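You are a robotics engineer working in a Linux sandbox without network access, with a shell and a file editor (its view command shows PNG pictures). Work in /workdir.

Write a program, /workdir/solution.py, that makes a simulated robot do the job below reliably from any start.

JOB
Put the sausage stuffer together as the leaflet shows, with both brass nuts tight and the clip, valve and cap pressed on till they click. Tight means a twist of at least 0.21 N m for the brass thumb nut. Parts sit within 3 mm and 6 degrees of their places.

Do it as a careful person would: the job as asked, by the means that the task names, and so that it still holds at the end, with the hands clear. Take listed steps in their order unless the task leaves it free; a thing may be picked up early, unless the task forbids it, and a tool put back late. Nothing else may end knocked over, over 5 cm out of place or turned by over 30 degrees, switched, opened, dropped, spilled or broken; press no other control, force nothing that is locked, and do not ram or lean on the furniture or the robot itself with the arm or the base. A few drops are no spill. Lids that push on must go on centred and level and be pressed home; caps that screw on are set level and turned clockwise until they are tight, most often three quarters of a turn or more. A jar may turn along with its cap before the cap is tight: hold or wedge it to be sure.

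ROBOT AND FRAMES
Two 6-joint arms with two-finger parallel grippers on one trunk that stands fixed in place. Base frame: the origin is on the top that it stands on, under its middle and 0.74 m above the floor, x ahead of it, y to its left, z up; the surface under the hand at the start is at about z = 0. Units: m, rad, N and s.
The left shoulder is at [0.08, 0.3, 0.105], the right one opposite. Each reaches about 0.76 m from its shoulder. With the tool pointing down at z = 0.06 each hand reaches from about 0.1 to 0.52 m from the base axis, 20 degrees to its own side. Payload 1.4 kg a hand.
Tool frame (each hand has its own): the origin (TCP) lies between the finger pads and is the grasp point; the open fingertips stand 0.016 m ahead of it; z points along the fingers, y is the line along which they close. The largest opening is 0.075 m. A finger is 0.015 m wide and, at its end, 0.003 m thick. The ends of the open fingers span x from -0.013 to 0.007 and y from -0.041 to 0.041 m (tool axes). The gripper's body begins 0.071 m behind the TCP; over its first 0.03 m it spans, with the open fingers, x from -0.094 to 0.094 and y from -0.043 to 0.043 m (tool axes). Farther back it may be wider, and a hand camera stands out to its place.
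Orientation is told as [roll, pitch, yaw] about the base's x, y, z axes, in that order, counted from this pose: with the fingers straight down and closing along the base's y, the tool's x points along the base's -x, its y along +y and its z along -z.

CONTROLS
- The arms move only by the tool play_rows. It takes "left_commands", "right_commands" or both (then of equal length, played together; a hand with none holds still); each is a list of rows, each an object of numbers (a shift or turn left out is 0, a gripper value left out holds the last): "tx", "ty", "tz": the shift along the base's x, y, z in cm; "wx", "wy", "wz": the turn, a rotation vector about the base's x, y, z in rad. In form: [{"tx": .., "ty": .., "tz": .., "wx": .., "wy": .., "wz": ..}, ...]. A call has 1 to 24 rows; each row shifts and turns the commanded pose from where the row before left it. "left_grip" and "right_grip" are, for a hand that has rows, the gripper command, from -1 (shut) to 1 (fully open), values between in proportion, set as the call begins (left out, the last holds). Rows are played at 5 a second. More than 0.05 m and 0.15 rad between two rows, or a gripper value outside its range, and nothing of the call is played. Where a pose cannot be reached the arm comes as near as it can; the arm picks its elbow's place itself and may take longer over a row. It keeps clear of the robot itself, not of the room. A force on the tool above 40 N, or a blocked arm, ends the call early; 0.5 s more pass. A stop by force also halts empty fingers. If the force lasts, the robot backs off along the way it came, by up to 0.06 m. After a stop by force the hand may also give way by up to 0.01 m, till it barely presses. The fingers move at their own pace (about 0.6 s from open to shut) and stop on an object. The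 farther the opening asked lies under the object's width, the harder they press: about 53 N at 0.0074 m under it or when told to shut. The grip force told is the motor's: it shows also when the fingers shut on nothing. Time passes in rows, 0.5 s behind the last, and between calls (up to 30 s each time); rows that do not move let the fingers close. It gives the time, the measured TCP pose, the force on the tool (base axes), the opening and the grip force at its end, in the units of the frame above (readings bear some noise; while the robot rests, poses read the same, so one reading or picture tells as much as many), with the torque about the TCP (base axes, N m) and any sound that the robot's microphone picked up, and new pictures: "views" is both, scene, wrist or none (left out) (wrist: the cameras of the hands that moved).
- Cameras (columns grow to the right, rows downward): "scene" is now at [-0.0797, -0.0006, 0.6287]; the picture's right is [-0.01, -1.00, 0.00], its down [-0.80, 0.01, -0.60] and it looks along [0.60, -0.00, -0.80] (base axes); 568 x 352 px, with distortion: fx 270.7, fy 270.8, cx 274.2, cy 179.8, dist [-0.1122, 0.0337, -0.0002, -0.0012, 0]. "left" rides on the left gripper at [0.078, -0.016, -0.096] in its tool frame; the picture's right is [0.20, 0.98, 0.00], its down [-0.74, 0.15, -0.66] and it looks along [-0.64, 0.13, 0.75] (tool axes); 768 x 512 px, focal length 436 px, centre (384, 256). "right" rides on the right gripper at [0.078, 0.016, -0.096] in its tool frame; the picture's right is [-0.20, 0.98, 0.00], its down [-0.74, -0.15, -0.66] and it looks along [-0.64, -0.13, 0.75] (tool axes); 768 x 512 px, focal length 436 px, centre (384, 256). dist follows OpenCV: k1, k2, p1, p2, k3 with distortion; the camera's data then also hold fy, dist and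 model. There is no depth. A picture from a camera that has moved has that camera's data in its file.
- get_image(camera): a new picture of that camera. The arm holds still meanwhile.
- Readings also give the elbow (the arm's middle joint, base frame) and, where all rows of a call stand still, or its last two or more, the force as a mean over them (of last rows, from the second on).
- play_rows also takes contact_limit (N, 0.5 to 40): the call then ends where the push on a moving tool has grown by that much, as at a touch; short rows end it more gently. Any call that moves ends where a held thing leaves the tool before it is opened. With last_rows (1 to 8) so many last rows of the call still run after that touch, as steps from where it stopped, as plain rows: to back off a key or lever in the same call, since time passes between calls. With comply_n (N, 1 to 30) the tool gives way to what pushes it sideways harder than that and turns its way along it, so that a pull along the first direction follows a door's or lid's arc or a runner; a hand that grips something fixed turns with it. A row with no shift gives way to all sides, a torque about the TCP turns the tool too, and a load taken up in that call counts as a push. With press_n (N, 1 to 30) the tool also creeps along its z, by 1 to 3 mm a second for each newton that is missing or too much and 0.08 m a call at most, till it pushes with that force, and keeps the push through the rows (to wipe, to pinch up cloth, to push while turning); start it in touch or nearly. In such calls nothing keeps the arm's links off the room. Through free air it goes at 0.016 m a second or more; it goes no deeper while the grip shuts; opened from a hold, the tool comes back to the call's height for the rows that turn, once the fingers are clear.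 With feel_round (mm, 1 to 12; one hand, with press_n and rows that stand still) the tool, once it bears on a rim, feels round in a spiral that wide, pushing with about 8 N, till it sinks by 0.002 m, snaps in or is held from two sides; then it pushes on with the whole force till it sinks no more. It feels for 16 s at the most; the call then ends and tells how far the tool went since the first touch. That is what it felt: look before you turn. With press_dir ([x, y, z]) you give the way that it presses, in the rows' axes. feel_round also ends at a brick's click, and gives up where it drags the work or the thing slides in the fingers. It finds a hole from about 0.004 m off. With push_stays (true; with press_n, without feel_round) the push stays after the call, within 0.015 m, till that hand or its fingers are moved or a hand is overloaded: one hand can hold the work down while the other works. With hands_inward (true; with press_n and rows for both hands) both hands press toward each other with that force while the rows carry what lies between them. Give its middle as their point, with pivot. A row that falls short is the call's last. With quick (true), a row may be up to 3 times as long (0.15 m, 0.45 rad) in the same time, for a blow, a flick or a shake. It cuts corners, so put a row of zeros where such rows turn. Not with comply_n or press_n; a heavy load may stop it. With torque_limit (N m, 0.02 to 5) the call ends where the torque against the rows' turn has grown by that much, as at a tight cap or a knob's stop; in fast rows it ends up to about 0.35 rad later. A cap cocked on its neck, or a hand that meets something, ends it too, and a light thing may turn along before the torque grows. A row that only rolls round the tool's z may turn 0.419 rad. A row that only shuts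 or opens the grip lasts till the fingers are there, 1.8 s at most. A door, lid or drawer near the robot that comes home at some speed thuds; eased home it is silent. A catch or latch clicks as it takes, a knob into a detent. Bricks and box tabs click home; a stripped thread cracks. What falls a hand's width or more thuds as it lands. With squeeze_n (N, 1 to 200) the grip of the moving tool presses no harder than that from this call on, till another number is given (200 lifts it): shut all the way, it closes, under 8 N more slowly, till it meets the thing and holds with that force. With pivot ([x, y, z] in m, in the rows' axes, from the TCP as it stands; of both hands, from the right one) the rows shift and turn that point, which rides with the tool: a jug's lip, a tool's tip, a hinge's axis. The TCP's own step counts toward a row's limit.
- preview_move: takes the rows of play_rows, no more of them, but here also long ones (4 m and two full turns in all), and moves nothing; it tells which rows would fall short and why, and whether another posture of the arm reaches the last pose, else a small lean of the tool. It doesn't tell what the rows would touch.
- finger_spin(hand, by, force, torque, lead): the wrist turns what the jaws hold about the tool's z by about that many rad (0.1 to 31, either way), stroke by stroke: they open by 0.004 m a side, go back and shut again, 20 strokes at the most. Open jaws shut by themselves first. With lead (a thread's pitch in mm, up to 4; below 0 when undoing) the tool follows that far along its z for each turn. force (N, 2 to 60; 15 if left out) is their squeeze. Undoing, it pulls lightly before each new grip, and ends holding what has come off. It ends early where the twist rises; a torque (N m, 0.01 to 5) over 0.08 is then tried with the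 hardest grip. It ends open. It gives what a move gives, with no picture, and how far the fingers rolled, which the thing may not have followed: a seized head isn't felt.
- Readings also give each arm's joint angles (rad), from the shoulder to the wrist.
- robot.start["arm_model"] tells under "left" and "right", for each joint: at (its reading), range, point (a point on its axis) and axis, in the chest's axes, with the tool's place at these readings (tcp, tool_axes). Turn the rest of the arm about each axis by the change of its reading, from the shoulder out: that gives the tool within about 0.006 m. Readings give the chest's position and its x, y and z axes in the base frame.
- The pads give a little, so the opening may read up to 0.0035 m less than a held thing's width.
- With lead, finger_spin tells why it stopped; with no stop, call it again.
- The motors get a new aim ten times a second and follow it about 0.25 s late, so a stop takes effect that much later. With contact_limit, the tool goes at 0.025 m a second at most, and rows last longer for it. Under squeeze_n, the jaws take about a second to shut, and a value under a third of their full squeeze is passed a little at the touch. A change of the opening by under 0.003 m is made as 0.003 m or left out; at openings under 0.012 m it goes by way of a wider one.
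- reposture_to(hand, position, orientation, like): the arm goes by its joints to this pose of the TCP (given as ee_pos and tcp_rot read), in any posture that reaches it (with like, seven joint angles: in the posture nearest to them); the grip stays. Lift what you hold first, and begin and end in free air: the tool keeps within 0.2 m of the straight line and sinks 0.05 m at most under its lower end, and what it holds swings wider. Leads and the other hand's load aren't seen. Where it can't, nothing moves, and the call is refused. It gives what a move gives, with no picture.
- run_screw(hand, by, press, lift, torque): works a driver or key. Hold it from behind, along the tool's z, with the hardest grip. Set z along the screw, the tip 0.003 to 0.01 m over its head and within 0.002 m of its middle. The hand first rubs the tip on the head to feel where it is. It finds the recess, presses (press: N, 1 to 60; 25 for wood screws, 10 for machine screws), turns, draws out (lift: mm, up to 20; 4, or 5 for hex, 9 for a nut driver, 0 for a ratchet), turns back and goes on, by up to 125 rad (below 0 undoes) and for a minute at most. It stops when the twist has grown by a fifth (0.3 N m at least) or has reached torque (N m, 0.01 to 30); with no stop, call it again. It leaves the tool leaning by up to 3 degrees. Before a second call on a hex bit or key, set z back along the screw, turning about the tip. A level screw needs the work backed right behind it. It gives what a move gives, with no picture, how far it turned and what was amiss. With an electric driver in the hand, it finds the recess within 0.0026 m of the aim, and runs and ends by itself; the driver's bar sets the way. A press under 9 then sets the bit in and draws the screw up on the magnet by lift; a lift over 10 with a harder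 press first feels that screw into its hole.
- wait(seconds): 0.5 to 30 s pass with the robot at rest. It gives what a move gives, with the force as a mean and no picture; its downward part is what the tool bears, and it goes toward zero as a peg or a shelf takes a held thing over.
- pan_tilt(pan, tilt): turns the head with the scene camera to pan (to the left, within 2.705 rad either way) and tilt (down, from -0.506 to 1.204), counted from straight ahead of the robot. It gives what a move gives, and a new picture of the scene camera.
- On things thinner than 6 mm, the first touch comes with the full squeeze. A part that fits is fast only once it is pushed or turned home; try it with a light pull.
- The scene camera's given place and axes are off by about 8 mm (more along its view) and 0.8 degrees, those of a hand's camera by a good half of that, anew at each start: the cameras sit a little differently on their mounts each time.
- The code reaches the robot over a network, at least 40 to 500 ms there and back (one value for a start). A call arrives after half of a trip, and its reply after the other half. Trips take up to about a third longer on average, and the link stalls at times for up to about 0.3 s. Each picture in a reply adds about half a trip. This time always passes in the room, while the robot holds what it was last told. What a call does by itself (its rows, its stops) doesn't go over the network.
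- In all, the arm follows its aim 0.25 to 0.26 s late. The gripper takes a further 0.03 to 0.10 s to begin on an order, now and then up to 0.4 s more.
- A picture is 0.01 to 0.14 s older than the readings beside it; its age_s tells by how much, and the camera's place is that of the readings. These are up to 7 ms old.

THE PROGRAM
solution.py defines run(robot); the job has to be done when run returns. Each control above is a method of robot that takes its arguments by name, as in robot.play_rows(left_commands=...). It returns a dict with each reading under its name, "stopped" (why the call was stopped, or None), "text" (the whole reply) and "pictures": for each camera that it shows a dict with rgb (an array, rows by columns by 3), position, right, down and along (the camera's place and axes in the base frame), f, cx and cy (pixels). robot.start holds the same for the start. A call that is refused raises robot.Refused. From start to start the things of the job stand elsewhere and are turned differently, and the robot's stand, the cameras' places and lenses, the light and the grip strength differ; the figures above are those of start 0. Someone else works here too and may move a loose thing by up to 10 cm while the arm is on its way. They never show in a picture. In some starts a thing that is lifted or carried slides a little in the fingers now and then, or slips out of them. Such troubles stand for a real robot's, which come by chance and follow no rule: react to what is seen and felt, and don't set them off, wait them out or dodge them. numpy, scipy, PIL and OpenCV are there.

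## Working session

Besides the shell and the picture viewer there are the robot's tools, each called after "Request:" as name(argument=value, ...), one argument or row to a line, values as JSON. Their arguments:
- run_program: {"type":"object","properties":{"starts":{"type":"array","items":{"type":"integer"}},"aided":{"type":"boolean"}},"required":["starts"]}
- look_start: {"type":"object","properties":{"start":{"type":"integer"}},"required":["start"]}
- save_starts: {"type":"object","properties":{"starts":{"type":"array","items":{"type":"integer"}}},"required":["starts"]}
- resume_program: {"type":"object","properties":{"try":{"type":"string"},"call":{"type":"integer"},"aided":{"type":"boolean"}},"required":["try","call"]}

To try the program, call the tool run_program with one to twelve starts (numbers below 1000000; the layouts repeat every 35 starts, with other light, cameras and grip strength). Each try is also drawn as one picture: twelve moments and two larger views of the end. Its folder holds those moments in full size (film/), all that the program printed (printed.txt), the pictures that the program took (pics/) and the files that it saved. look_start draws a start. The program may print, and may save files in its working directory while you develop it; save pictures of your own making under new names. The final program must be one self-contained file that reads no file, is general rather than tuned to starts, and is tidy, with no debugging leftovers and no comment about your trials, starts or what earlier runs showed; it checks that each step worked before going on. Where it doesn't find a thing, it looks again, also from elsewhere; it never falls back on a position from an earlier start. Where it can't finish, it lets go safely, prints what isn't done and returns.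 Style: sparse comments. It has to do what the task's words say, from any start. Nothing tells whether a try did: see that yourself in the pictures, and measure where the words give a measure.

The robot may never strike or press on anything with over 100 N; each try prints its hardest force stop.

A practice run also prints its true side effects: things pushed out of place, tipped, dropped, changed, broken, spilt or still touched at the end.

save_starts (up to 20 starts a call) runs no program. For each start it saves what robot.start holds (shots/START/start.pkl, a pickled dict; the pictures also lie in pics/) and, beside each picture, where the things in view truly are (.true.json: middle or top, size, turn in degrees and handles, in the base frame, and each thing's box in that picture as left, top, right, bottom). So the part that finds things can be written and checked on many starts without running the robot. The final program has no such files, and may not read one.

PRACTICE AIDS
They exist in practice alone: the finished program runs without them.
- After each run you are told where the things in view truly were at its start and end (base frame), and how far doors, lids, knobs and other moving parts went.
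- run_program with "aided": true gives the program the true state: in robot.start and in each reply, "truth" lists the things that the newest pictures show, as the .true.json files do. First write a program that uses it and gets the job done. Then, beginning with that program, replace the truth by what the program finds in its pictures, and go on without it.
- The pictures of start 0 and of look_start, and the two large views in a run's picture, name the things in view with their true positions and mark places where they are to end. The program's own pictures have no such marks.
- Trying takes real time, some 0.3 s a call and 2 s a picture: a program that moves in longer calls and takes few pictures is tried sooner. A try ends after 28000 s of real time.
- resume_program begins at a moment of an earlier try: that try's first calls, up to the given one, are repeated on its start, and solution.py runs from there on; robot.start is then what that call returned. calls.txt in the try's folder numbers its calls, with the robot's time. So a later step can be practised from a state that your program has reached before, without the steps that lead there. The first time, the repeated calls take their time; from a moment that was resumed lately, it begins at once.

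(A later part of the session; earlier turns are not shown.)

```bash
cd /workdir; cat src/h_world.py src/i_find.py src/j_plan.py
```

```text
# ---------------------------------------------------------------- the scene

KINDS = ('frame', 'leaflet', 'board', 'barrel', 'yoke', 'piston', 'crank', 'pan', 'horn', 'clip', 'rod', 'cap',
         'nut', 'nut', 'valve')
LEAST_SUPPORT = dict(rod=0.3, barrel=0.38, pan=0.38, crank=0.38, nut=0.38, leaflet=0.35)
LEAST_COLOUR = dict(rod=0, barrel=0.05, pan=0, crank=0.1)
FAR = 0.06
SURVEY_FLOOR, CRUISING_FLOOR = 0.19, 0.035
PARKED = np.array([-0.5, -0.35, 1.2, 1.2, 1.57, 0])


class Body(Node):
    def __init__(self, belief, kind):
        super().__init__(belief, np.eye(4), spread(1, 1))
        self.kind, self.shape, self.known, self.fitted = kind, shapes()[kind], False, False

    @property
    def middle(self):
        return apply(self.T, self.shape.mesh.centre)

    def upright_spread(self, shift, turn):
        """A twist covariance from deviations along and about the base's axes, at the body's middle."""
        A = adjoint(inv(self.T) @ pose(self.middle))
        return A @ spread(shift, turn) @ A.T

    def set_down(self, T, shift, turn):
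        self.put(Guess(T), 0)
        self.loosen(self.upright_spread(shift, turn))
        self.known = True


class World:
    def __init__(self, robot):
        self.robot, self.belief, self.clicks = robot, Filter(), 0
        self.arms = [Arm(self, name, robot.start) for name in ('left', 'right')]
        self.head = Node(self.belief, np.eye(4), spread(8, 0.8))
        self.bodies = [Body(self.belief, kind) for kind in KINDS]
        self.floor = SURVEY_FLOOR

    def __getitem__(self, kind):
        return self.bodies[KINDS.index(kind)]

    def other(self, arm):
        return self.arms[arm is self.arms[0]]

    def call(self, control, **arguments):
        try:
            reply = getattr(self.robot, control)(**arguments)
        except self.robot.Refused as refusal:
            raise Trouble(f'{control} was refused: {refusal}')
        if 'time_s' in reply:
            for arm in self.arms:
                arm.read(reply)
        self.clicks += bool(re.search('heard:.*(click|snap)', reply['text']))
        return reply

    def blockers(self, camera, but=None):
        """The meshes that may hide things from a camera, posed in its frame."""
        items = [(hand_mesh(arm.gap_mm), arm.T) for arm in self.arms]
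        items += [(body.shape.mesh, body.T) for body in self.bodies if body.known and body is not but]
        view = inv(camera)
        return [(mesh, view @ T) for mesh, T in items]

    def find_mount(self, arm, data):
        """Finds where a hand's camera sits, from the fingers that it shows."""
        picture = Picture(data)
        arm.table_tone = picture.table_tone
        fingers = Shape(finger_lofts(arm.width, np.r_[[0.7 * FINGER[0] + 0.3 * FINGER[1]], FINGER[1:]]))
        guess = arm.camera.guess().inverse() @ arm.calibration.guess()
        seen = sight(picture, fingers, guess.T, self.belief.covariance(guess), [])
        if seen and seen.support > 0.3:
            self.belief.absorb(guess, seen.information, seen.pull)

    def picture(self, arm):
        picture = Picture(self.call('get_image', camera=arm.name)['pictures'][arm.name], arm.table_tone)
        arm.moved_to(picture.told @ inv(arm.told_mount))
        if not arm.held:
            picture.blank(picture.silhouette(hand_mesh(arm.gap_mm), inv(arm.camera.local)))
        return picture

    def measure(self, picture, camera, body, slack=0, least_length=40):
        """Fits a body in a picture and takes the result in. None if out of view, else whether it was there."""
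        guess = camera.guess().inverse() @ body.guess()
        seen = sight(picture, body.shape, guess.T, self.belief.covariance(guess) + slack, self.blockers(camera.T, body))
        if seen is None or 0 < seen.length < least_length:
            return None
        if seen.support < LEAST_SUPPORT.get(body.kind, 0.42) or seen.colour < LEAST_COLOUR.get(body.kind, 0.2) or seen.surprise > 28:
            return False
        body.loosen(slack)
        self.belief.absorb(guess, seen.information, seen.pull)
        return True

    def look(self, arm, *focus):
        """Takes a picture, updates all that it shows and gives the bodies that were found."""
        picture, found = self.picture(arm), set()
        for held in (a.held for a in self.arms if a.held):
            held.loosen(spread(0.2, 0.25))
        for body in self.bodies:
            if not body.known:
                continue
            there = self.measure(picture, arm.camera, body, least_length=40 if body in focus else 120)
            if there is False and body in focus:
                there = self.measure(picture, arm.camera, body, self.slack(body))
            if there:
                found.add(body)
        self.latest = picture, arm.camera
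        return found

    def slack(self, body):
        """How far a body may have shifted unnoticed."""
        if body.parent is None:
            return body.upright_spread((6, 6, 0.3), (0.5, 0.5, 6))
        return body.upright_spread(3, 8 if isinstance(body.parent, Calibration) else 4)

    def clearance(self, arm, tools, opening, load=None, ignore=(), floor=0.0, others=None):
        """The least gap that an arm, its hand and its load leave at each tool pose, up to FAR."""
        balls = hand_balls(round(opening / MM))
        if load is not None:
            balls = np.r_[balls, np.c_[load, np.full(len(load), 1.5 * MM)]]
        hand = placed_balls(tools, balls)
        gap = np.minimum((hand[..., 2] - hand[..., 3]).min(1) - floor, FAR)
        own = hand[..., :3] - shoulder(arm.side)
        own[..., 2] = np.maximum(own[..., 2] - 0.02, 0)
        gap = np.minimum(gap, (norm(own) - hand[..., 3]).min(1) - 0.05)
        balls = np.concatenate([hand, link_balls(arm.side, np.nan_to_num(inverse(arm.side, tools)))[:, 2:]], 1)
        centres, radii = balls[..., :3], balls[..., 3]
        gap = np.minimum(gap, (norm(centres[..., :2] - (-0.05, 0)) - radii).min(1) - 0.07)
        other = self.other(arm)
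        others = np.array([other.T] if others is None else others)
        for theirs in (link_balls(other.side, inverse(other.side, others)),
                       placed_balls(others, hand_balls(other.gap_mm))):
            theirs = theirs.reshape(-1, 4)
            near = ((centres > theirs[:, :3].min(0) - 0.12) & (centres < theirs[:, :3].max(0) + 0.12)).all(-1)
            if near.any():
                d, k = cKDTree(theirs[:, :3]).query(centres[near], distance_upper_bound=0.14)
                np.minimum.at(gap, np.nonzero(near)[0], d - radii[near] - np.r_[theirs[:, 3], 0][k] - 0.015)
        for body in self.bodies:
            if body.known and body not in ignore and body.parent is not arm.calibration:
                near = norm(centres - body.middle) - radii < body.shape.mesh.radius + 0.03
                d = body.shape.distance(apply(inv(body.T), centres[near])) - radii[near]
                np.minimum.at(gap, np.nonzero(near)[0], d - (0.004 if body.kind == 'leaflet' else 0))
        return gap


def discover(world, picture, camera):
    pass


# ---------------------------------------------------------------- planning paths, views and grasps

JOINT_WEIGHT = np.array([1.0, 1.0, 0.8, 0.5, 0.45, 0.3])
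CRUISING_GAP, LEAST_GAP = 0.014, 0.0012
APPROACH, NEAR = 0.075, 0.028
NARROW, RELEASE = 0.007, 0.003
STOPOVER, DEAD_END = 2.5, 25
PAD_CORNERS = np.array([(-9, -14), (7, 15.5)])
HAND_CORNERS = np.array([(-0.008, 0.016, 1), (0.007, 0.016, 1), (-0.066, -0.059, 1), (-0.098, -0.067, 1),
                         (0.092, -0.086, 1)])

Hold = collections.namedtuple('Hold', 'arm tool site turn')
Move = collections.namedtuple('Move', 'body hold stopover')


def backed(T, distance):
    return T @ pose(-distance * EZ)


def plan_path(world, arm, goal):
    """Tool poses along straight joint moves that keep clear of everything; a lazy roadmap finds the corners."""
    load = apply(arm.held.local, arm.held.shape.cloud) if arm.held else None
    ends = np.array([arm.angles, inverse(arm.side, goal)])
    if not np.isfinite(ends).all():
        raise Trouble('a pose is out of reach')

    def gaps(tools):
        gap = world.clearance(arm, tools, arm.width, load, floor=world.floor)
        if arm.held and arm.held.kind == 'barrel':
            gap[(tools @ arm.held.local)[:, 2, 2] < np.cos(28 * DEG)] = -1
        return gap

    def between(a, b, step):
        return forward(arm.side, np.linspace(a, b, int(abs((b - a) * JOINT_WEIGHT).max() / step) + 2)[1:])

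    def free(tools):
        leeway = end_gaps - 1.5 * MM + 0.2 * norm(tools[:, None, :3, 3] - end_poses[:, :3, 3])
        return gaps(tools) >= np.minimum(leeway.min(1), CRUISING_GAP)

    end_poses = forward(arm.side, ends)
    end_gaps, nodes, rng = gaps(end_poses), ends, np.random.default_rng(0)
    checked = {}
    for count in (0, 40, 120, 240):
        share = np.clip(rng.uniform(-0.4, 1.4, (count, 1)), 0, 1)
        extra = ends[0] + share * (ends[1] - ends[0]) + rng.uniform(0, 1, (count, 1)) * (
            rng.normal(0, 0.2, (count, 6)) / JOINT_WEIGHT ** 0.6 + (0, -0.3, -0.15, 0, 0, 0))
        extra = extra[arm.calibration.room(extra) > 0.04]
        nodes = np.r_[nodes, extra[free(forward(arm.side, extra))]] if len(extra) else nodes
        lengths = norm((nodes[:, None] - nodes) * JOINT_WEIGHT) + 0.05
        for (i, j), passable in checked.items():
            lengths[i, j] = lengths[j, i] = lengths[i, j] * passable
        for _ in range(60):
            before = csgraph.dijkstra(lengths, indices=1, return_predecessors=True)[1]
            route = [0]
            while before[route[-1]] >= 0:
                route.append(before[route[-1]])
            if len(route) == 1:
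                break
            for i, j in zip(route, route[1:]):
                if (i, j) not in checked:
                    checked[i, j] = free(between(nodes[i], nodes[j], 0.02)).all()
                if not checked[i, j]:
                    lengths[i, j] = lengths[j, i] = 0
                    break
            else:
                legs = [between(nodes[i], nodes[j], 0.035 if arm.held else 0.05) for i, j in zip(route, route[1:])]
                return [T for leg in legs for T in (*leg, leg[-1])][:-1]
    raise Trouble('there is no free path')


def reach_cost(arm, tools):
    """A cost for being near a joint's limit at any of the poses along the last but two axis."""
    room = arm.calibration.room(inverse(arm.side, tools)).min(-1)
    return np.where(room > 0.045, np.maximum(1 - room / 0.25, 0) ** 2 * 2.5, np.inf)


def gap_cost(gap):
    return np.where(gap > LEAST_GAP, np.maximum(1 - gap / (7 * MM), 0) ** 2 * 2.5, np.inf)


def plan_view(world, arm, marks, distance, unlike=(), subject=None, others=None):
    """A tool pose whose camera shows the marks, from a direction unlike the given ones."""
    middle = marks.mean(0)
    heading = np.arctan2(*(middle - shoulder(arm.side))[1::-1])
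    grid = np.array(list(itertools.product(
        np.arange(-100, 101, 25), np.arange(-20, 81, 16), (-35, 0, 35), (-0.35, 0, 0.35), (1, 1.25, 1.5))))
    R = rz(heading) @ rx(grid[:, 2] * DEG) @ ry(-grid[:, 1] * DEG) @ rz(grid[:, 0] * DEG) @ TOOL_DOWN
    rays = unit(np.c_[grid[:, 3], np.full(len(grid), -0.27), np.ones(len(grid))]) @ arm.camera.local[:3, :3].T
    sights = np.einsum('nij,nj->ni', R, rays)
    tools = pose(middle - sights * distance * grid[:, 4:] - R @ arm.camera.local[:3, 3], R)
    cost = reach_cost(arm, tools[:, None]) + 0.3 * norm((inverse(arm.side, tools) - arm.angles) * JOINT_WEIGHT)
    cost += 1.5 * (grid[:, 4] - 1) + abs(grid[:, 3]) + 2 * (sights[:, 2] + 0.72) ** 2
    for direction in unlike:
        cost += 2.5 * (sights @ unit(direction)) ** 2
    order = np.argsort(cost)[:np.isfinite(cost).sum()]
    best, best_cost = None, np.inf
    for batch in np.split(order, range(60, len(order), 60)):
        if not len(batch) or cost[batch[0]] > best_cost:
            break
        for k in batch[world.clearance(arm, tools[batch], arm.width, floor=world.floor, others=others) > 0.018]:
            if cost[k] < best_cost:
                camera = tools[k] @ arm.camera.local
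                blockers = world.blockers(camera, subject)
                blockers[world.arms.index(arm)] = hand_mesh(arm.gap_mm), inv(arm.camera.local)
                p = apply(inv(camera), marks)
                lost = hidden(p, blockers, 4 * MM) | (abs(p[:, :2]) > p[:, 2:] * (0.82, 0.54)).any(1)
                if lost.mean() < 0.8 and cost[k] + 5 * lost.mean() < best_cost:
                    best, best_cost = tools[k], cost[k] + 5 * lost.mean()
    return best


class Grasps:
    """All the tool poses, in a part's frame, that pinch it at one of its sites."""

    def __init__(self, shape):
        poses, details, sites = [], [], []
        leans, offsets = np.arange(-170, 181, 10), list(itertools.product((-5, -1, 3), (5, 9, 12, 14.5, 17)))
        if shape.mesh.radius < 0.013:
            offsets = list(itertools.product(np.arange(-7, 6, 1.5), np.arange(9, 18, 1.5)))
        for site, flip, lean in itertools.product(shape.sites, (1, -1)[:1 + (len(shape.alike) == 1)],
                                                  leans[abs(leans) <= shape.lean]):
            y = flip * np.asarray(site.axis)
            z = rot(y * lean * DEG) @ -EZ
            x = np.cross(y, z)
            face = np.array([u * site.half_length * np.cross(y, EZ) + v * site.half_height * EZ
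                             for u in np.linspace(-1, 1, 9) for v in np.linspace(-1, 1, 9)]) @ np.c_[x, z]
            for offset in offsets:
                depth = np.minimum(face + offset - PAD_CORNERS[0], PAD_CORNERS[1] - face - offset).min(1)
                touch = face[depth > 1.5]
                if len(touch) and np.ptp(touch, axis=0).max() > 3:
                    weak = np.maximum(1 - norm(np.ptp(touch, axis=0)) / 14, 0) + np.maximum(1 - depth.max() / 6, 0)
                    cost = site.cost + 2 * weak ** 2 + (lean / 50) ** 2 + 0.02 * norm(np.subtract(offset, (-1, 6)))
                    poses.append(pose((site.centre - np.c_[x, z] @ offset) * MM, np.c_[x, y, z]))
                    details.append((site.width * MM, cost))
                    sites.append(site)
        poses, details = np.array(poses), np.array(details)
        keep = np.ones(len(poses), bool)
        for width, distance in itertools.product(set(details[:, 0]), (0, 0.012, 0.03)):
            k = np.flatnonzero(keep & (details[:, 0] == width))
            balls = placed_balls(backed(poses[k], distance), hand_balls(round(self.opening(width) / MM)))
            keep[k] = (shape.distance(balls[..., :3]) - balls[..., 3]).min(1) > 2 * MM
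        self.poses, self.widths, self.costs = poses[keep], *details[keep].T
        self.sites = list(itertools.compress(sites, keep))

    @staticmethod
    def opening(width):
        return min(width + 0.014, FULL_OPENING)


@functools.lru_cache()
def grasps_of(shape):
    return Grasps(shape)


class Holds:
    """What it costs to take or leave a part at some poses with each grasp; collisions are checked on demand."""

    def __init__(self, world, arm, body, parts, rise, picking, holds=None, widths=None, ignore=()):
        grasps = grasps_of(body.shape)
        self.world, self.arm, self.parts, self.rise, self.picking = world, arm, parts, rise, picking
        self.holds, self.widths = (grasps.poses, grasps.widths) if holds is None else (holds, widths)
        self.backs, self.ignore = (0.012, 0.035, APPROACH) if picking else (0.012, 0.04), (body, *ignore)
        upward = np.einsum('pi,hij->phj', parts[:, 2, :3], self.holds[:, :3]) + parts[:, None, 2, 3:] * (0, 0, 0, 1)
        lowest = (upward[..., [0, 2, 3]] @ HAND_CORNERS.T).min(-1) - abs(upward[..., 1]) * (self.widths / 2 + 0.008)
        self.cost, self.checked = np.full(lowest.shape, np.inf), np.zeros(lowest.shape, bool)
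        rows, columns = np.nonzero((upward[..., 2] < -0.15) & (lowest > LEAST_GAP))
        tools = parts[rows] @ self.holds[columns]
        stations = np.stack([tools, shifted(tools, rise), backed(tools, self.backs[-1])], 1)
        self.cost[rows, columns] = reach_cost(arm, stations) + 0.5 * (1 + upward[rows, columns, 2])

    def gaps(self, tools, width, opening):
        stations = [(backed(tools, d), opening) for d in (0, *self.backs)]
        stations += [(shifted(tools, t * self.rise), width) for t in (0.5, 1)]
        gap, parked = np.full(len(tools), FAR), [forward(-self.arm.side, PARKED)]
        for poses, jaws in stations:
            left = gap > 0
            if left.any():
                gap[left] = np.minimum(gap[left], self.world.clearance(self.arm, poses[left], jaws, ignore=self.ignore,
                                                                       others=parked))
        return gap

    def confirm(self, rows, columns):
        fresh = ~self.checked[rows, columns]
        for width in set(self.widths[columns[fresh]]):
            k = fresh & (self.widths[columns] == width)
            tools = self.parts[rows[k]] @ self.holds[columns[k]]
            if self.picking:
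                cost = gap_cost(self.gaps(tools, width, Grasps.opening(width)))
                tight = cost > 1.5
                cost[tight] = np.minimum(cost[tight], 1.5 + gap_cost(self.gaps(tools[tight], width, width + NARROW)))
            else:
                cost = gap_cost(self.gaps(tools, width, width + RELEASE) + 0.7 * MM)
            self.cost[rows[k], columns[k]] += cost
        self.checked[rows, columns] = True


def cheapest(base, *ends):
    """The grasp that costs least at all ends together: its cost, its index and the pose to use at each end."""
    while True:
        total = base + sum(end.cost.min(0) for end in ends)
        order = np.argsort(total)[:min(24, np.isfinite(total).sum())]
        if not len(order):
            return np.inf, None, None
        rows = [end.cost[:, order].argmin(0) for end in ends]
        if all(end.checked[r[0], order[0]] for end, r in zip(ends, rows)):
            return total[order[0]], order[0], [r[0] for r in rows]
        for end, r in zip(ends, rows):
            end.confirm(r, order)


def free_spots(world, body):
    """Places on the table, within easy reach, that leave room round a part."""
    spots = np.array(list(itertools.product(np.arange(0.14, 0.47, 0.02), np.arange(-0.38, 0.39, 0.02), [0.01])))
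    room = np.min([norm(spots[:, :2] - shoulder(side)[:2]) - 0.11 for side in (1, -1)], 0)
    for other in world.bodies:
        if other.known and other is not body:
            room = np.minimum(room, cKDTree(apply(other.T, other.shape.cloud)[:, :2]).query(spots[:, :2])[0])
    spare, chosen = room - body.shape.mesh.radius, []
    for k in np.argsort(0.1 * abs(spots[:, 0] - 0.3) - np.minimum(spare, 0.05)):
        if spare[k] > 0.018 and all(norm(spots[k] - c) > 0.075 for c in chosen):
            chosen.append(spots[k])
    return np.array(chosen[:12]).reshape(-1, 3) * (1, 1, 0)


def resting_poses(shape, spots, rests):
    poses = []
    for rest in rests:
        centred = shifted(rest, apply(rest, shape.mesh.centre) * (-1, -1, 0))
        turns = ALL_ROUND[:1] if shape.round and abs(rest[2, 2]) > 0.9 else ALL_ROUND[::2]
        poses += [pose(spot, R) @ centred for spot in spots for R in turns]
    return np.array(poses).reshape(-1, 4, 4)


def best_leg(body, starts, ends):
    """The cost of the best way to carry a part from one set of poses to another, and the hold for it."""
    grasps = grasps_of(body.shape)
    legs = [(*cheapest(grasps.costs, start, end), start) for start, end in zip(starts, ends)]
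    cost, grasp, rows, start = min(legs, key=lambda leg: leg[0])
    if grasp is None:
        return np.inf, None
    turn = body.shape.alike[rows[0]]
    return cost, Hold(start.arm, turn @ grasps.poses[grasp], grasps.sites[grasp], turn)


def holds_at(world, body, T, rise, picking, ignore=()):
    return [Holds(world, arm, body, T @ body.shape.alike, rise, picking, ignore=ignore) for arm in world.arms]


def plan_stopover(world, body, picks, seats, limit):
    """The cheapest move to a free place on the table, counting the way on to the seats if any are given."""
    shape, costs = body.shape, grasps_of(body.shape).costs
    stops = resting_poses(shape, free_spots(world, body), shape.rests if shape.round else shape.rests[:1])
    holds = [holds_at(world, body, T, 0.03 * EZ, True) for T in stops]

    def hope(there):
        first, second = (min((costs + a.cost.min(0) + b.cost.min(0)).min() for a, b in zip(there, ends))
                         for ends in (picks, seats or there))
        return STOPOVER + first + min(second, DEAD_END)

    move, hopes = None, np.array([hope(there) for there in holds])
    for _ in range(25):
        if not len(hopes) or hopes.min() >= limit:
            break
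        k = hopes.argmin()
        cost, hold = best_leg(body, picks, holds[k])
        cost += STOPOVER + min(best_leg(body, holds[k], seats or holds[k])[0], DEAD_END)
        if cost < limit:
            limit, move = cost, Move(body, hold, stops[k])
        hopes = np.array([hope(there) if old < limit else old for old, there in zip(hopes, holds)])
        hopes[k] = np.inf
    return move


def plan_move(world, body, seat, rise):
    """The next move toward seating a part: straight there, by way of the table, or clearing away a neighbour."""
    lift = lift_for(world, body)
    picks, seats = holds_at(world, body, body.T, lift, True), holds_at(world, body, seat, rise, False)
    cost, hold = best_leg(body, picks, seats)
    move = Move(body, hold, None) if hold else None
    if best_leg(body, picks, picks)[1]:
        least = best_leg(body, seats, seats)[0]
        if cost > least + STOPOVER:
            move = plan_stopover(world, body, picks, seats, cost) or move
        return move
    loose = [other for other in world.bodies if other.known and other.shape.sites and not other.fitted
             and other is not body]
    loose.sort(key=lambda other: norm(other.middle - body.middle) - other.shape.mesh.radius)
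    for count in (1, 2):
        for others in itertools.combinations(loose[:4], count):
            picks = holds_at(world, body, body.T, lift, True, others)
            if best_leg(body, picks, picks)[1]:
                for other in others:
                    move = move or plan_stopover(world, other, holds_at(world, other, other.T, lift_for(world, other),
                                                                        True), None, np.inf)
            if move:
                return move
    return None


def lift_for(world, body):
    """How far a part has to go straight up to come free of where it is."""
    heights = np.arange(0.02, 0.11, 0.005)
    gaps = np.full(len(heights), FAR)
    cloud = apply(body.T, body.shape.cloud) + heights[:, None, None] * EZ
    for other in world.bodies:
        if other.known and other is not body and other.kind != 'leaflet':
            gaps = np.minimum(gaps, other.shape.distance(apply(inv(other.T), cloud)).min(1))
    return (heights[np.argmax(gaps > 6 * MM)] + 0.008) * EZ
```

```bash
cd /workdir; cat src/k_steps.py src/m_handle.py src/n_job.py
```

```text
# ---------------------------------------------------------------- the leaflet

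class Step:
    """A part's seat on its parent, how far out of it the two first meet (mm) and the push that sends it home (N)."""

    def __init__(self, name, body, parent, seat, entry, push, way_out=EZ, clicks=False):
        self.name, self.body, self.parent, self.push, self.clicks = name, body, parent, push, clicks
        self.local, self.entry, self.way_out = pose(np.multiply(seat, MM)), entry * MM, way_out
        self.nose = way_out * (body.shape.mesh.vertices @ way_out).min()

    @property
    def seat(self):
        return self.parent.T @ self.local

    @property
    def out(self):
        return self.parent.T[:3, :3] @ self.way_out

    @property
    def rise(self):
        return self.out * (self.entry + 0.012)

    @property
    def height(self):
        return (self.body.T - self.seat)[:3, 3] @ self.out

    def error(self):
        """How far the part is from its seat, as a twist in the seat's axes."""
        twists = [twist_between(self.seat, self.body.T @ turn) for turn in self.body.shape.alike]
        twist = min(twists, key=lambda t: norm(t[3:]))
        twist[5] *= not self.body.shape.round
        return twist


def leaflet_steps(world):
    frame, barrel, piston, yoke, rod = (world[kind] for kind in ('frame', 'barrel', 'piston', 'yoke', 'rod'))
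    nuts = [body for body in world.bodies if body.kind == 'nut']
    return [Step('drip pan', world['pan'], frame, (0, -115, 14), 3.2, 5),
            Step('barrel', barrel, frame, (0, 0, 14), 12, 8),
            Step('horn', world['horn'], barrel, (0, -46, 24), 34, 5),
            Step('clip', world['clip'], barrel, (0, -48.5, 32.2), 8.9, 28, clicks=True),
            Step('piston', piston, barrel, (0, 0, 73), 22, 15),
            Step('valve', world['valve'], piston, VENT, 4.8, 28, clicks=True),
            Step('yoke', yoke, frame, (0, 0, 143.8), 27.2, 8),
            Step('first nut', nuts[0], frame, (-70, 0, 153.6), 17.7, 5),
            Step('second nut', nuts[1], frame, (70, 0, 153.6), 17.7, 5),
            Step('rod', rod, yoke, (0, 0, -41), 86, 8),
            Step('cap', world['cap'], rod, (0, 0, 116), 13, 28, clicks=True),
            Step('crank', world['crank'], yoke, (16, -45, 28.2), 23, 8, way_out=-EY)]


# ---------------------------------------------------------------- handling parts

def travel(world, arm, goal, **options):
    stopped = arm.follow(plan_path(world, arm, goal), **options)
    if stopped:
        raise Trouble(f'the {arm.name} arm was stopped on its way: {stopped}')


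def park(world, arm):
    if norm(arm.angles - PARKED) > 0.2:
        travel(world, arm, forward(arm.side, PARKED))


def marks_of(body):
    points = body.shape.cloud
    return apply(body.T, points[np.linspace(0, len(points) - 1, 16).astype(int)])


def go_and_see(world, arm, marks, distance, **wishes):
    """Brings an arm's camera to where it shows the marks; False if there is no such place."""
    view = plan_view(world, arm, marks, distance, **wishes)
    if view is not None:
        travel(world, arm, view)
    return view is not None


def take_hold(world, body, hold):
    """Makes a part ride with the hand that has closed on it, lined up between the pads."""
    arm, site = hold.arm, hold.site
    body.put(body.guess(), 0, arm.calibration)
    centre = apply(hold.turn, np.multiply(site.centre, MM))
    lever = adjoint(pose(centre, inv(body.local)[:3, :3]))
    body.loosen(lever @ spread((0.5, 2, 0.5), (3, 1.5, 3)) @ lever.T)
    across = body.local[1, :3]
    rows, misses, widths = [np.r_[across, np.cross(centre, across)]], [-apply(body.local, centre)[1]], [0.3 * MM]
    for direction, half in ((np.cross(site.axis, EZ), site.half_length), (EZ, site.half_height)):
        if half > 2 and body.kind != 'horn':
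            direction = hold.turn[:3, :3] @ direction
            rows.append(np.r_[0, 0, 0, np.cross(direction, across)])
            misses.append(-direction @ across)
            widths.append(1.2 * DEG)
    rows = np.array(rows) / np.array(widths)[:, None]
    world.belief.absorb(arm.calibration.guess().inverse() @ body.guess(), rows.T @ rows,
                        rows.T @ np.divide(misses, widths))
    arm.held, arm.grasped, body.fitted = body, centre, False


def check_held(world, arm, shift=1.0, turn=2.5):
    """Looks at the part in a hand, allowing for it having slid between the pads."""
    body = arm.held
    lever = adjoint(pose(arm.grasped, inv(body.local)[:3, :3]))
    body.loosen(lever @ spread((shift, 0.1, shift), (0.3, turn, 0.3)) @ lever.T)
    if body not in world.look(arm, body):
        raise Trouble(f'the {body.kind} does not show in the hand')


def pick(world, body, hold):
    arm, width, lift = hold.arm, hold.site.width * MM, lift_for(world, body)
    planned = body.T @ hold.tool
    park(world, world.other(arm))
    checker = Holds(world, arm, body, body.T[None], lift, True)
    wide, narrow = (checker.gaps(planned[None], width, jaws)[0] for jaws in (Grasps.opening(width), width + NARROW))
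    opening = Grasps.opening(width) if wide > min(narrow - 0.5 * MM, 2.5 * MM) else width + NARROW
    travel(world, arm, backed(planned, APPROACH), **arm.jaws(opening))
    for distance in (NEAR, 0.012):
        body.loosen(body.upright_spread((0.7, 0.7, 0.1), (0.1, 0.1, 1)))
        if body not in world.look(arm, body):
            raise Missing(body)
        goal = body.T @ hold.tool
        note('pick', body.kind, twist_between(planned, goal))
        if (norm(goal[:3, 3] - planned[:3, 3]) > 8 * MM or checker.gaps(goal[None], width, opening)[0] < 0.3 * MM
                or reach_cost(arm, goal[None]) == np.inf):
            raise Trouble(f'the {body.kind} lies otherwise than planned for')
        arm.settle(backed(goal, distance), within=distance / 8, tries=2)
    arm.glide(goal, 0.004, contact_limit=12)
    arm.settle(goal, within=1.3 * MM, tries=2, contact_limit=12)
    note('at grasp', arm.miss(goal, np.zeros(3)) @ goal[:3, :3] / MM)
    if norm(arm.miss(goal, np.zeros(3))) > 3 * MM:
        raise Trouble(f'the fingers did not get round the {body.kind}')
    arm.grip(0)
    note('width', arm.width / MM, hold.site.width)
    if not -4.5 * MM < arm.width - width < 2.5 * MM:
        arm.grip(opening)
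        raise Trouble(f'the fingers did not close on the {body.kind}')
    take_hold(world, body, hold)
    arm.changed_load()
    stopped = arm.glide(shifted(arm.T, lift), 0.006)
    if stopped:
        raise Trouble(f'the {body.kind} did not come up: {stopped}')
    check_held(world, arm, 0.5, 2)


def best_turn(world, arm, T, rise):
    """Of the turns that leave a held part alike, the one in which it is best put at T."""
    body = arm.held
    ends = Holds(world, arm, body, T @ body.shape.alike, rise, False, inv(body.local)[None], np.array([arm.width]))
    rows = cheapest(0, ends)[2]
    if rows is None:
        raise Trouble(f'the {body.kind} cannot be put there as it is held')
    return body.shape.alike[rows[0]]


def let_go(world, arm, parent=None):
    """Opens a hand as far as there is room and draws it back."""
    body = arm.held
    body.put(body.guess(), body.upright_spread(0.6, 1.2), parent)
    arm.held = None
    way = np.array([backed(arm.T, d) for d in (0, 0.012, 0.04)])
    openings = np.minimum(arm.width + np.array([0.016, 0.011, 0.007, 0.0045]), FULL_OPENING)
    roomy = [jaws for jaws in openings if world.clearance(arm, way, jaws, ignore=(body,)).min() > 1.5 * MM]
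    arm.grip(roomy[0] if roomy else openings[-1])
    arm.changed_load()
    arm.follow(line(arm.T, way[1], 0.003) + line(way[1], way[2], 0.008))


def put_down(world, arm, T):
    body = arm.held
    T = T @ best_turn(world, arm, T, 0.03 * EZ)
    travel(world, arm, shifted(T, 0.03 * EZ) @ inv(body.local))
    check_held(world, arm)
    arm.settle(shifted(T, 0.006 * EZ) @ inv(body.local), within=1.5 * MM)
    arm.glide(shifted(T, -0.001 * EZ) @ inv(body.local), 0.003, contact_limit=8)
    note('put down', (body.T - T)[:3, 3] / MM)
    let_go(world, arm)
    body.loosen(body.upright_spread((1.5, 1.5, 1), 3))
    rest_on_table(world, body)
    if body not in world.look(arm, body):
        raise Missing(body)


def rest_on_table(world, body):
    """Takes in that a part lies on the table in the nearest of its resting poses."""
    up = body.T[2, :3]
    ways = [rest @ turn for rest in body.shape.rests for turn in body.shape.alike]
    rest = max(ways, key=lambda T: T[2, :3] @ up)
    if body.shape.round and abs(rest[2, 2]) < 0.9:
        rest = rest @ pose(R=rz(swing(up * (1, 1, 0), rest[2, :3])[2]))
    level = turned(body.T, swing(body.T[:3, :3] @ rest[2, :3], EZ), body.middle)
    level[2, 3] = rest[2, 3]
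    world.belief.tie(body.guess(), level, body.upright_spread((300, 300, 0.3), (0.4, 0.4, 300)))


class Insertion:
    """Guides a held part onto its seat, watched by both hands' cameras."""

    def __init__(self, world, arm, step):
        self.world, self.arm, self.step, self.body = world, arm, step, step.body
        self.turn, self.watched = best_turn(world, arm, step.seat, step.rise), False

    def goal(self, height):
        return shifted(self.step.seat @ self.turn, height * self.step.out) @ inv(self.body.local)

    @property
    def nose(self):
        return apply(self.body.local @ inv(self.turn), self.step.nose)

    def look(self):
        for arm in (self.arm, self.world.other(self.arm))[:1 + self.watched]:
            self.world.look(arm, self.body, self.step.parent)
        note('look', self.step.name, self.step.error())

    def hover(self):
        world, arm, step = self.world, self.arm, self.step
        travel(world, arm, self.goal(step.entry + 0.012))
        check_held(world, arm)
        mouth = apply(step.seat, step.nose) + step.entry * step.out
        marks = np.r_[marks_of(self.body)[::2], mouth + 0.012 * ALL_ROUND[::3, 0]]
        way = [arm.T, self.goal(0), backed(self.goal(0), 0.04)]
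        self.watched = go_and_see(world, world.other(arm), marks, 0.22, unlike=[mouth - arm.camera.T[:3, 3]],
                                  subject=self.body, others=way)

    def enter(self):
        """Lines the part up and lowers it a little way in."""
        arm, step = self.arm, self.step
        depth = min(step.entry - 1.5 * MM, 4 * MM)
        for attempt in range(2):
            arm.settle(self.goal(step.entry + 0.008), self.nose, 2 * MM, 2)
            self.look()
            arm.glide(self.goal(step.entry + 0.003), 0.002)
            self.look()
            stopped = arm.glide(self.goal(step.entry - depth - 2 * MM), 0.0015, contact_limit=7)
            arm.calibration.bend()
            self.look()
            note('probe', bool(stopped), self.step.error(), 'in by', (step.entry - step.height) / MM)
            if step.height < step.entry - 0.6 * depth:
                return
        arm.play([arm.aim] * 3, press_n=10, feel_round=3, press_dir=list(-step.out))
        note('felt', self.step.error())

    def press(self, force):
        self.arm.play([self.arm.aim] * 8, press_n=force, press_dir=list(-self.step.out))
        self.arm.calibration.bend()
        note('pressed', force, self.step.error(), self.world.clicks, self.arm.force)

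    def screw(self):
        world, arm, step = self.world, self.arm, self.step
        hold = inv(self.body.local)
        for stroke in range(int(CONFIG.get('strokes', 30))):
            here = shifted(step.seat, (step.height - 1.5 * MM) * step.out) @ self.turn
            tools = here @ pose(R=rz(np.arange(-150, 151, 7.5) * DEG)) @ hold
            good = (reach_cost(arm, tools[:, None]) < 2) & (world.clearance(arm, tools, 0.037, ignore=[self.body]) > 2 * MM)
            labels = ndimage.label(good)[0]
            tools = tools[labels == labels[20]][::-1][:20]
            note('stroke', len(tools), labels[20])
            if stroke:
                self.body.put(self.body.guess(), 0, step.parent)
                arm.held = None
                now = np.argmin([norm(twist_between(arm.T, T)[3:]) for T in tools])
                arm.follow(shifted(tools[now::-1], 1.5 * MM * EZ), wait=3, **arm.jaws(0.037))
                arm.grip(0, 30)
                self.body.put(Guess(arm.T @ inv(hold)), spread(0.7, 2), arm.calibration)
                arm.held = self.body
            else:
                tools = tools[np.argmin([norm(twist_between(arm.T, T)[3:]) for T in tools]):]
            stopped = arm.follow(tools, free=False, torque_limit=0.25)
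            note('turned', stopped, 'torque', arm.torque, 'width', arm.width / MM, step.error())
            self.body.loosen(spread(0.5, 1))
            world.look(world.other(arm) if self.watched else arm, self.body, step.parent)
            note('look', step.error(), [t['centre'] for t in DEV['reply'].get('truth', []) if 'nut' in t['name']])
            if stopped:
                break

    def run(self):
        arm, step = self.arm, self.step
        self.hover()
        self.enter()
        stopped = arm.glide(self.goal(-1 * MM), 0.004, contact_limit=10)
        note('slid', bool(stopped), self.step.error())
        self.press(step.push)
        self.look()
        if self.body.kind == 'nut':
            self.screw()
        let_go(self.world, arm, step.parent)
        self.body.loosen(self.body.upright_spread((0.5, 0.5, 2), 1))
        self.look()
        self.body.fitted = True


# ---------------------------------------------------------------- the job

def survey(world):
    """Looks the table over with both hands' cameras, which also calibrates the arms."""
    for arm in world.arms:
        world.find_mount(arm, world.robot.start['pictures'][arm.name])
    for arm in world.arms:
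        park(world, arm)
    for arm in world.arms:
        seen = []
        for x, y in ((0.33, 0.05), (0.5, 0.1), (0.48, 0.33), (0.25, 0.33), (0.22, 0.08), (0.35, 0)):
            marks = (x, y * arm.side, 0) + 0.07 * ALL_ROUND[::3, 0]
            if go_and_see(world, arm, marks, 0.36, unlike=seen[-1:]):
                world.look(arm)
                discover(world, *world.latest)
                seen.append(marks[0] - arm.camera.T[:3, 3])
        park(world, arm)
    world.floor = CRUISING_FLOOR


def do_step(world, step):
    for _ in range(8):
        try:
            move = plan_move(world, step.body, step.seat, step.rise)
            if move is None:
                break
            note('move', move.body.kind, move.hold.arm.name, move.stopover is not None)
            pick(world, move.body, move.hold)
            if move.stopover is None:
                Insertion(world, move.hold.arm, step).run()
                park(world, world.other(move.hold.arm))
                return
            put_down(world, move.hold.arm, move.stopover)
        except Trouble as trouble:
            note('TROUBLE', trouble)
            if any(arm.held for arm in world.arms):
                raise
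            arm = move.hold.arm
            arm.glide(backed(arm.T, 0.04))
            move.body.loosen(move.body.upright_spread((5, 5, 0.3), (1, 1, 15)))
            world.look(arm, move.body)
    raise Trouble(f'there is no way to take the {step.name}')


def run(robot):
    world = World(robot)
    survey(world)
    for step in leaflet_steps(world):
        do_step(world, step)
```

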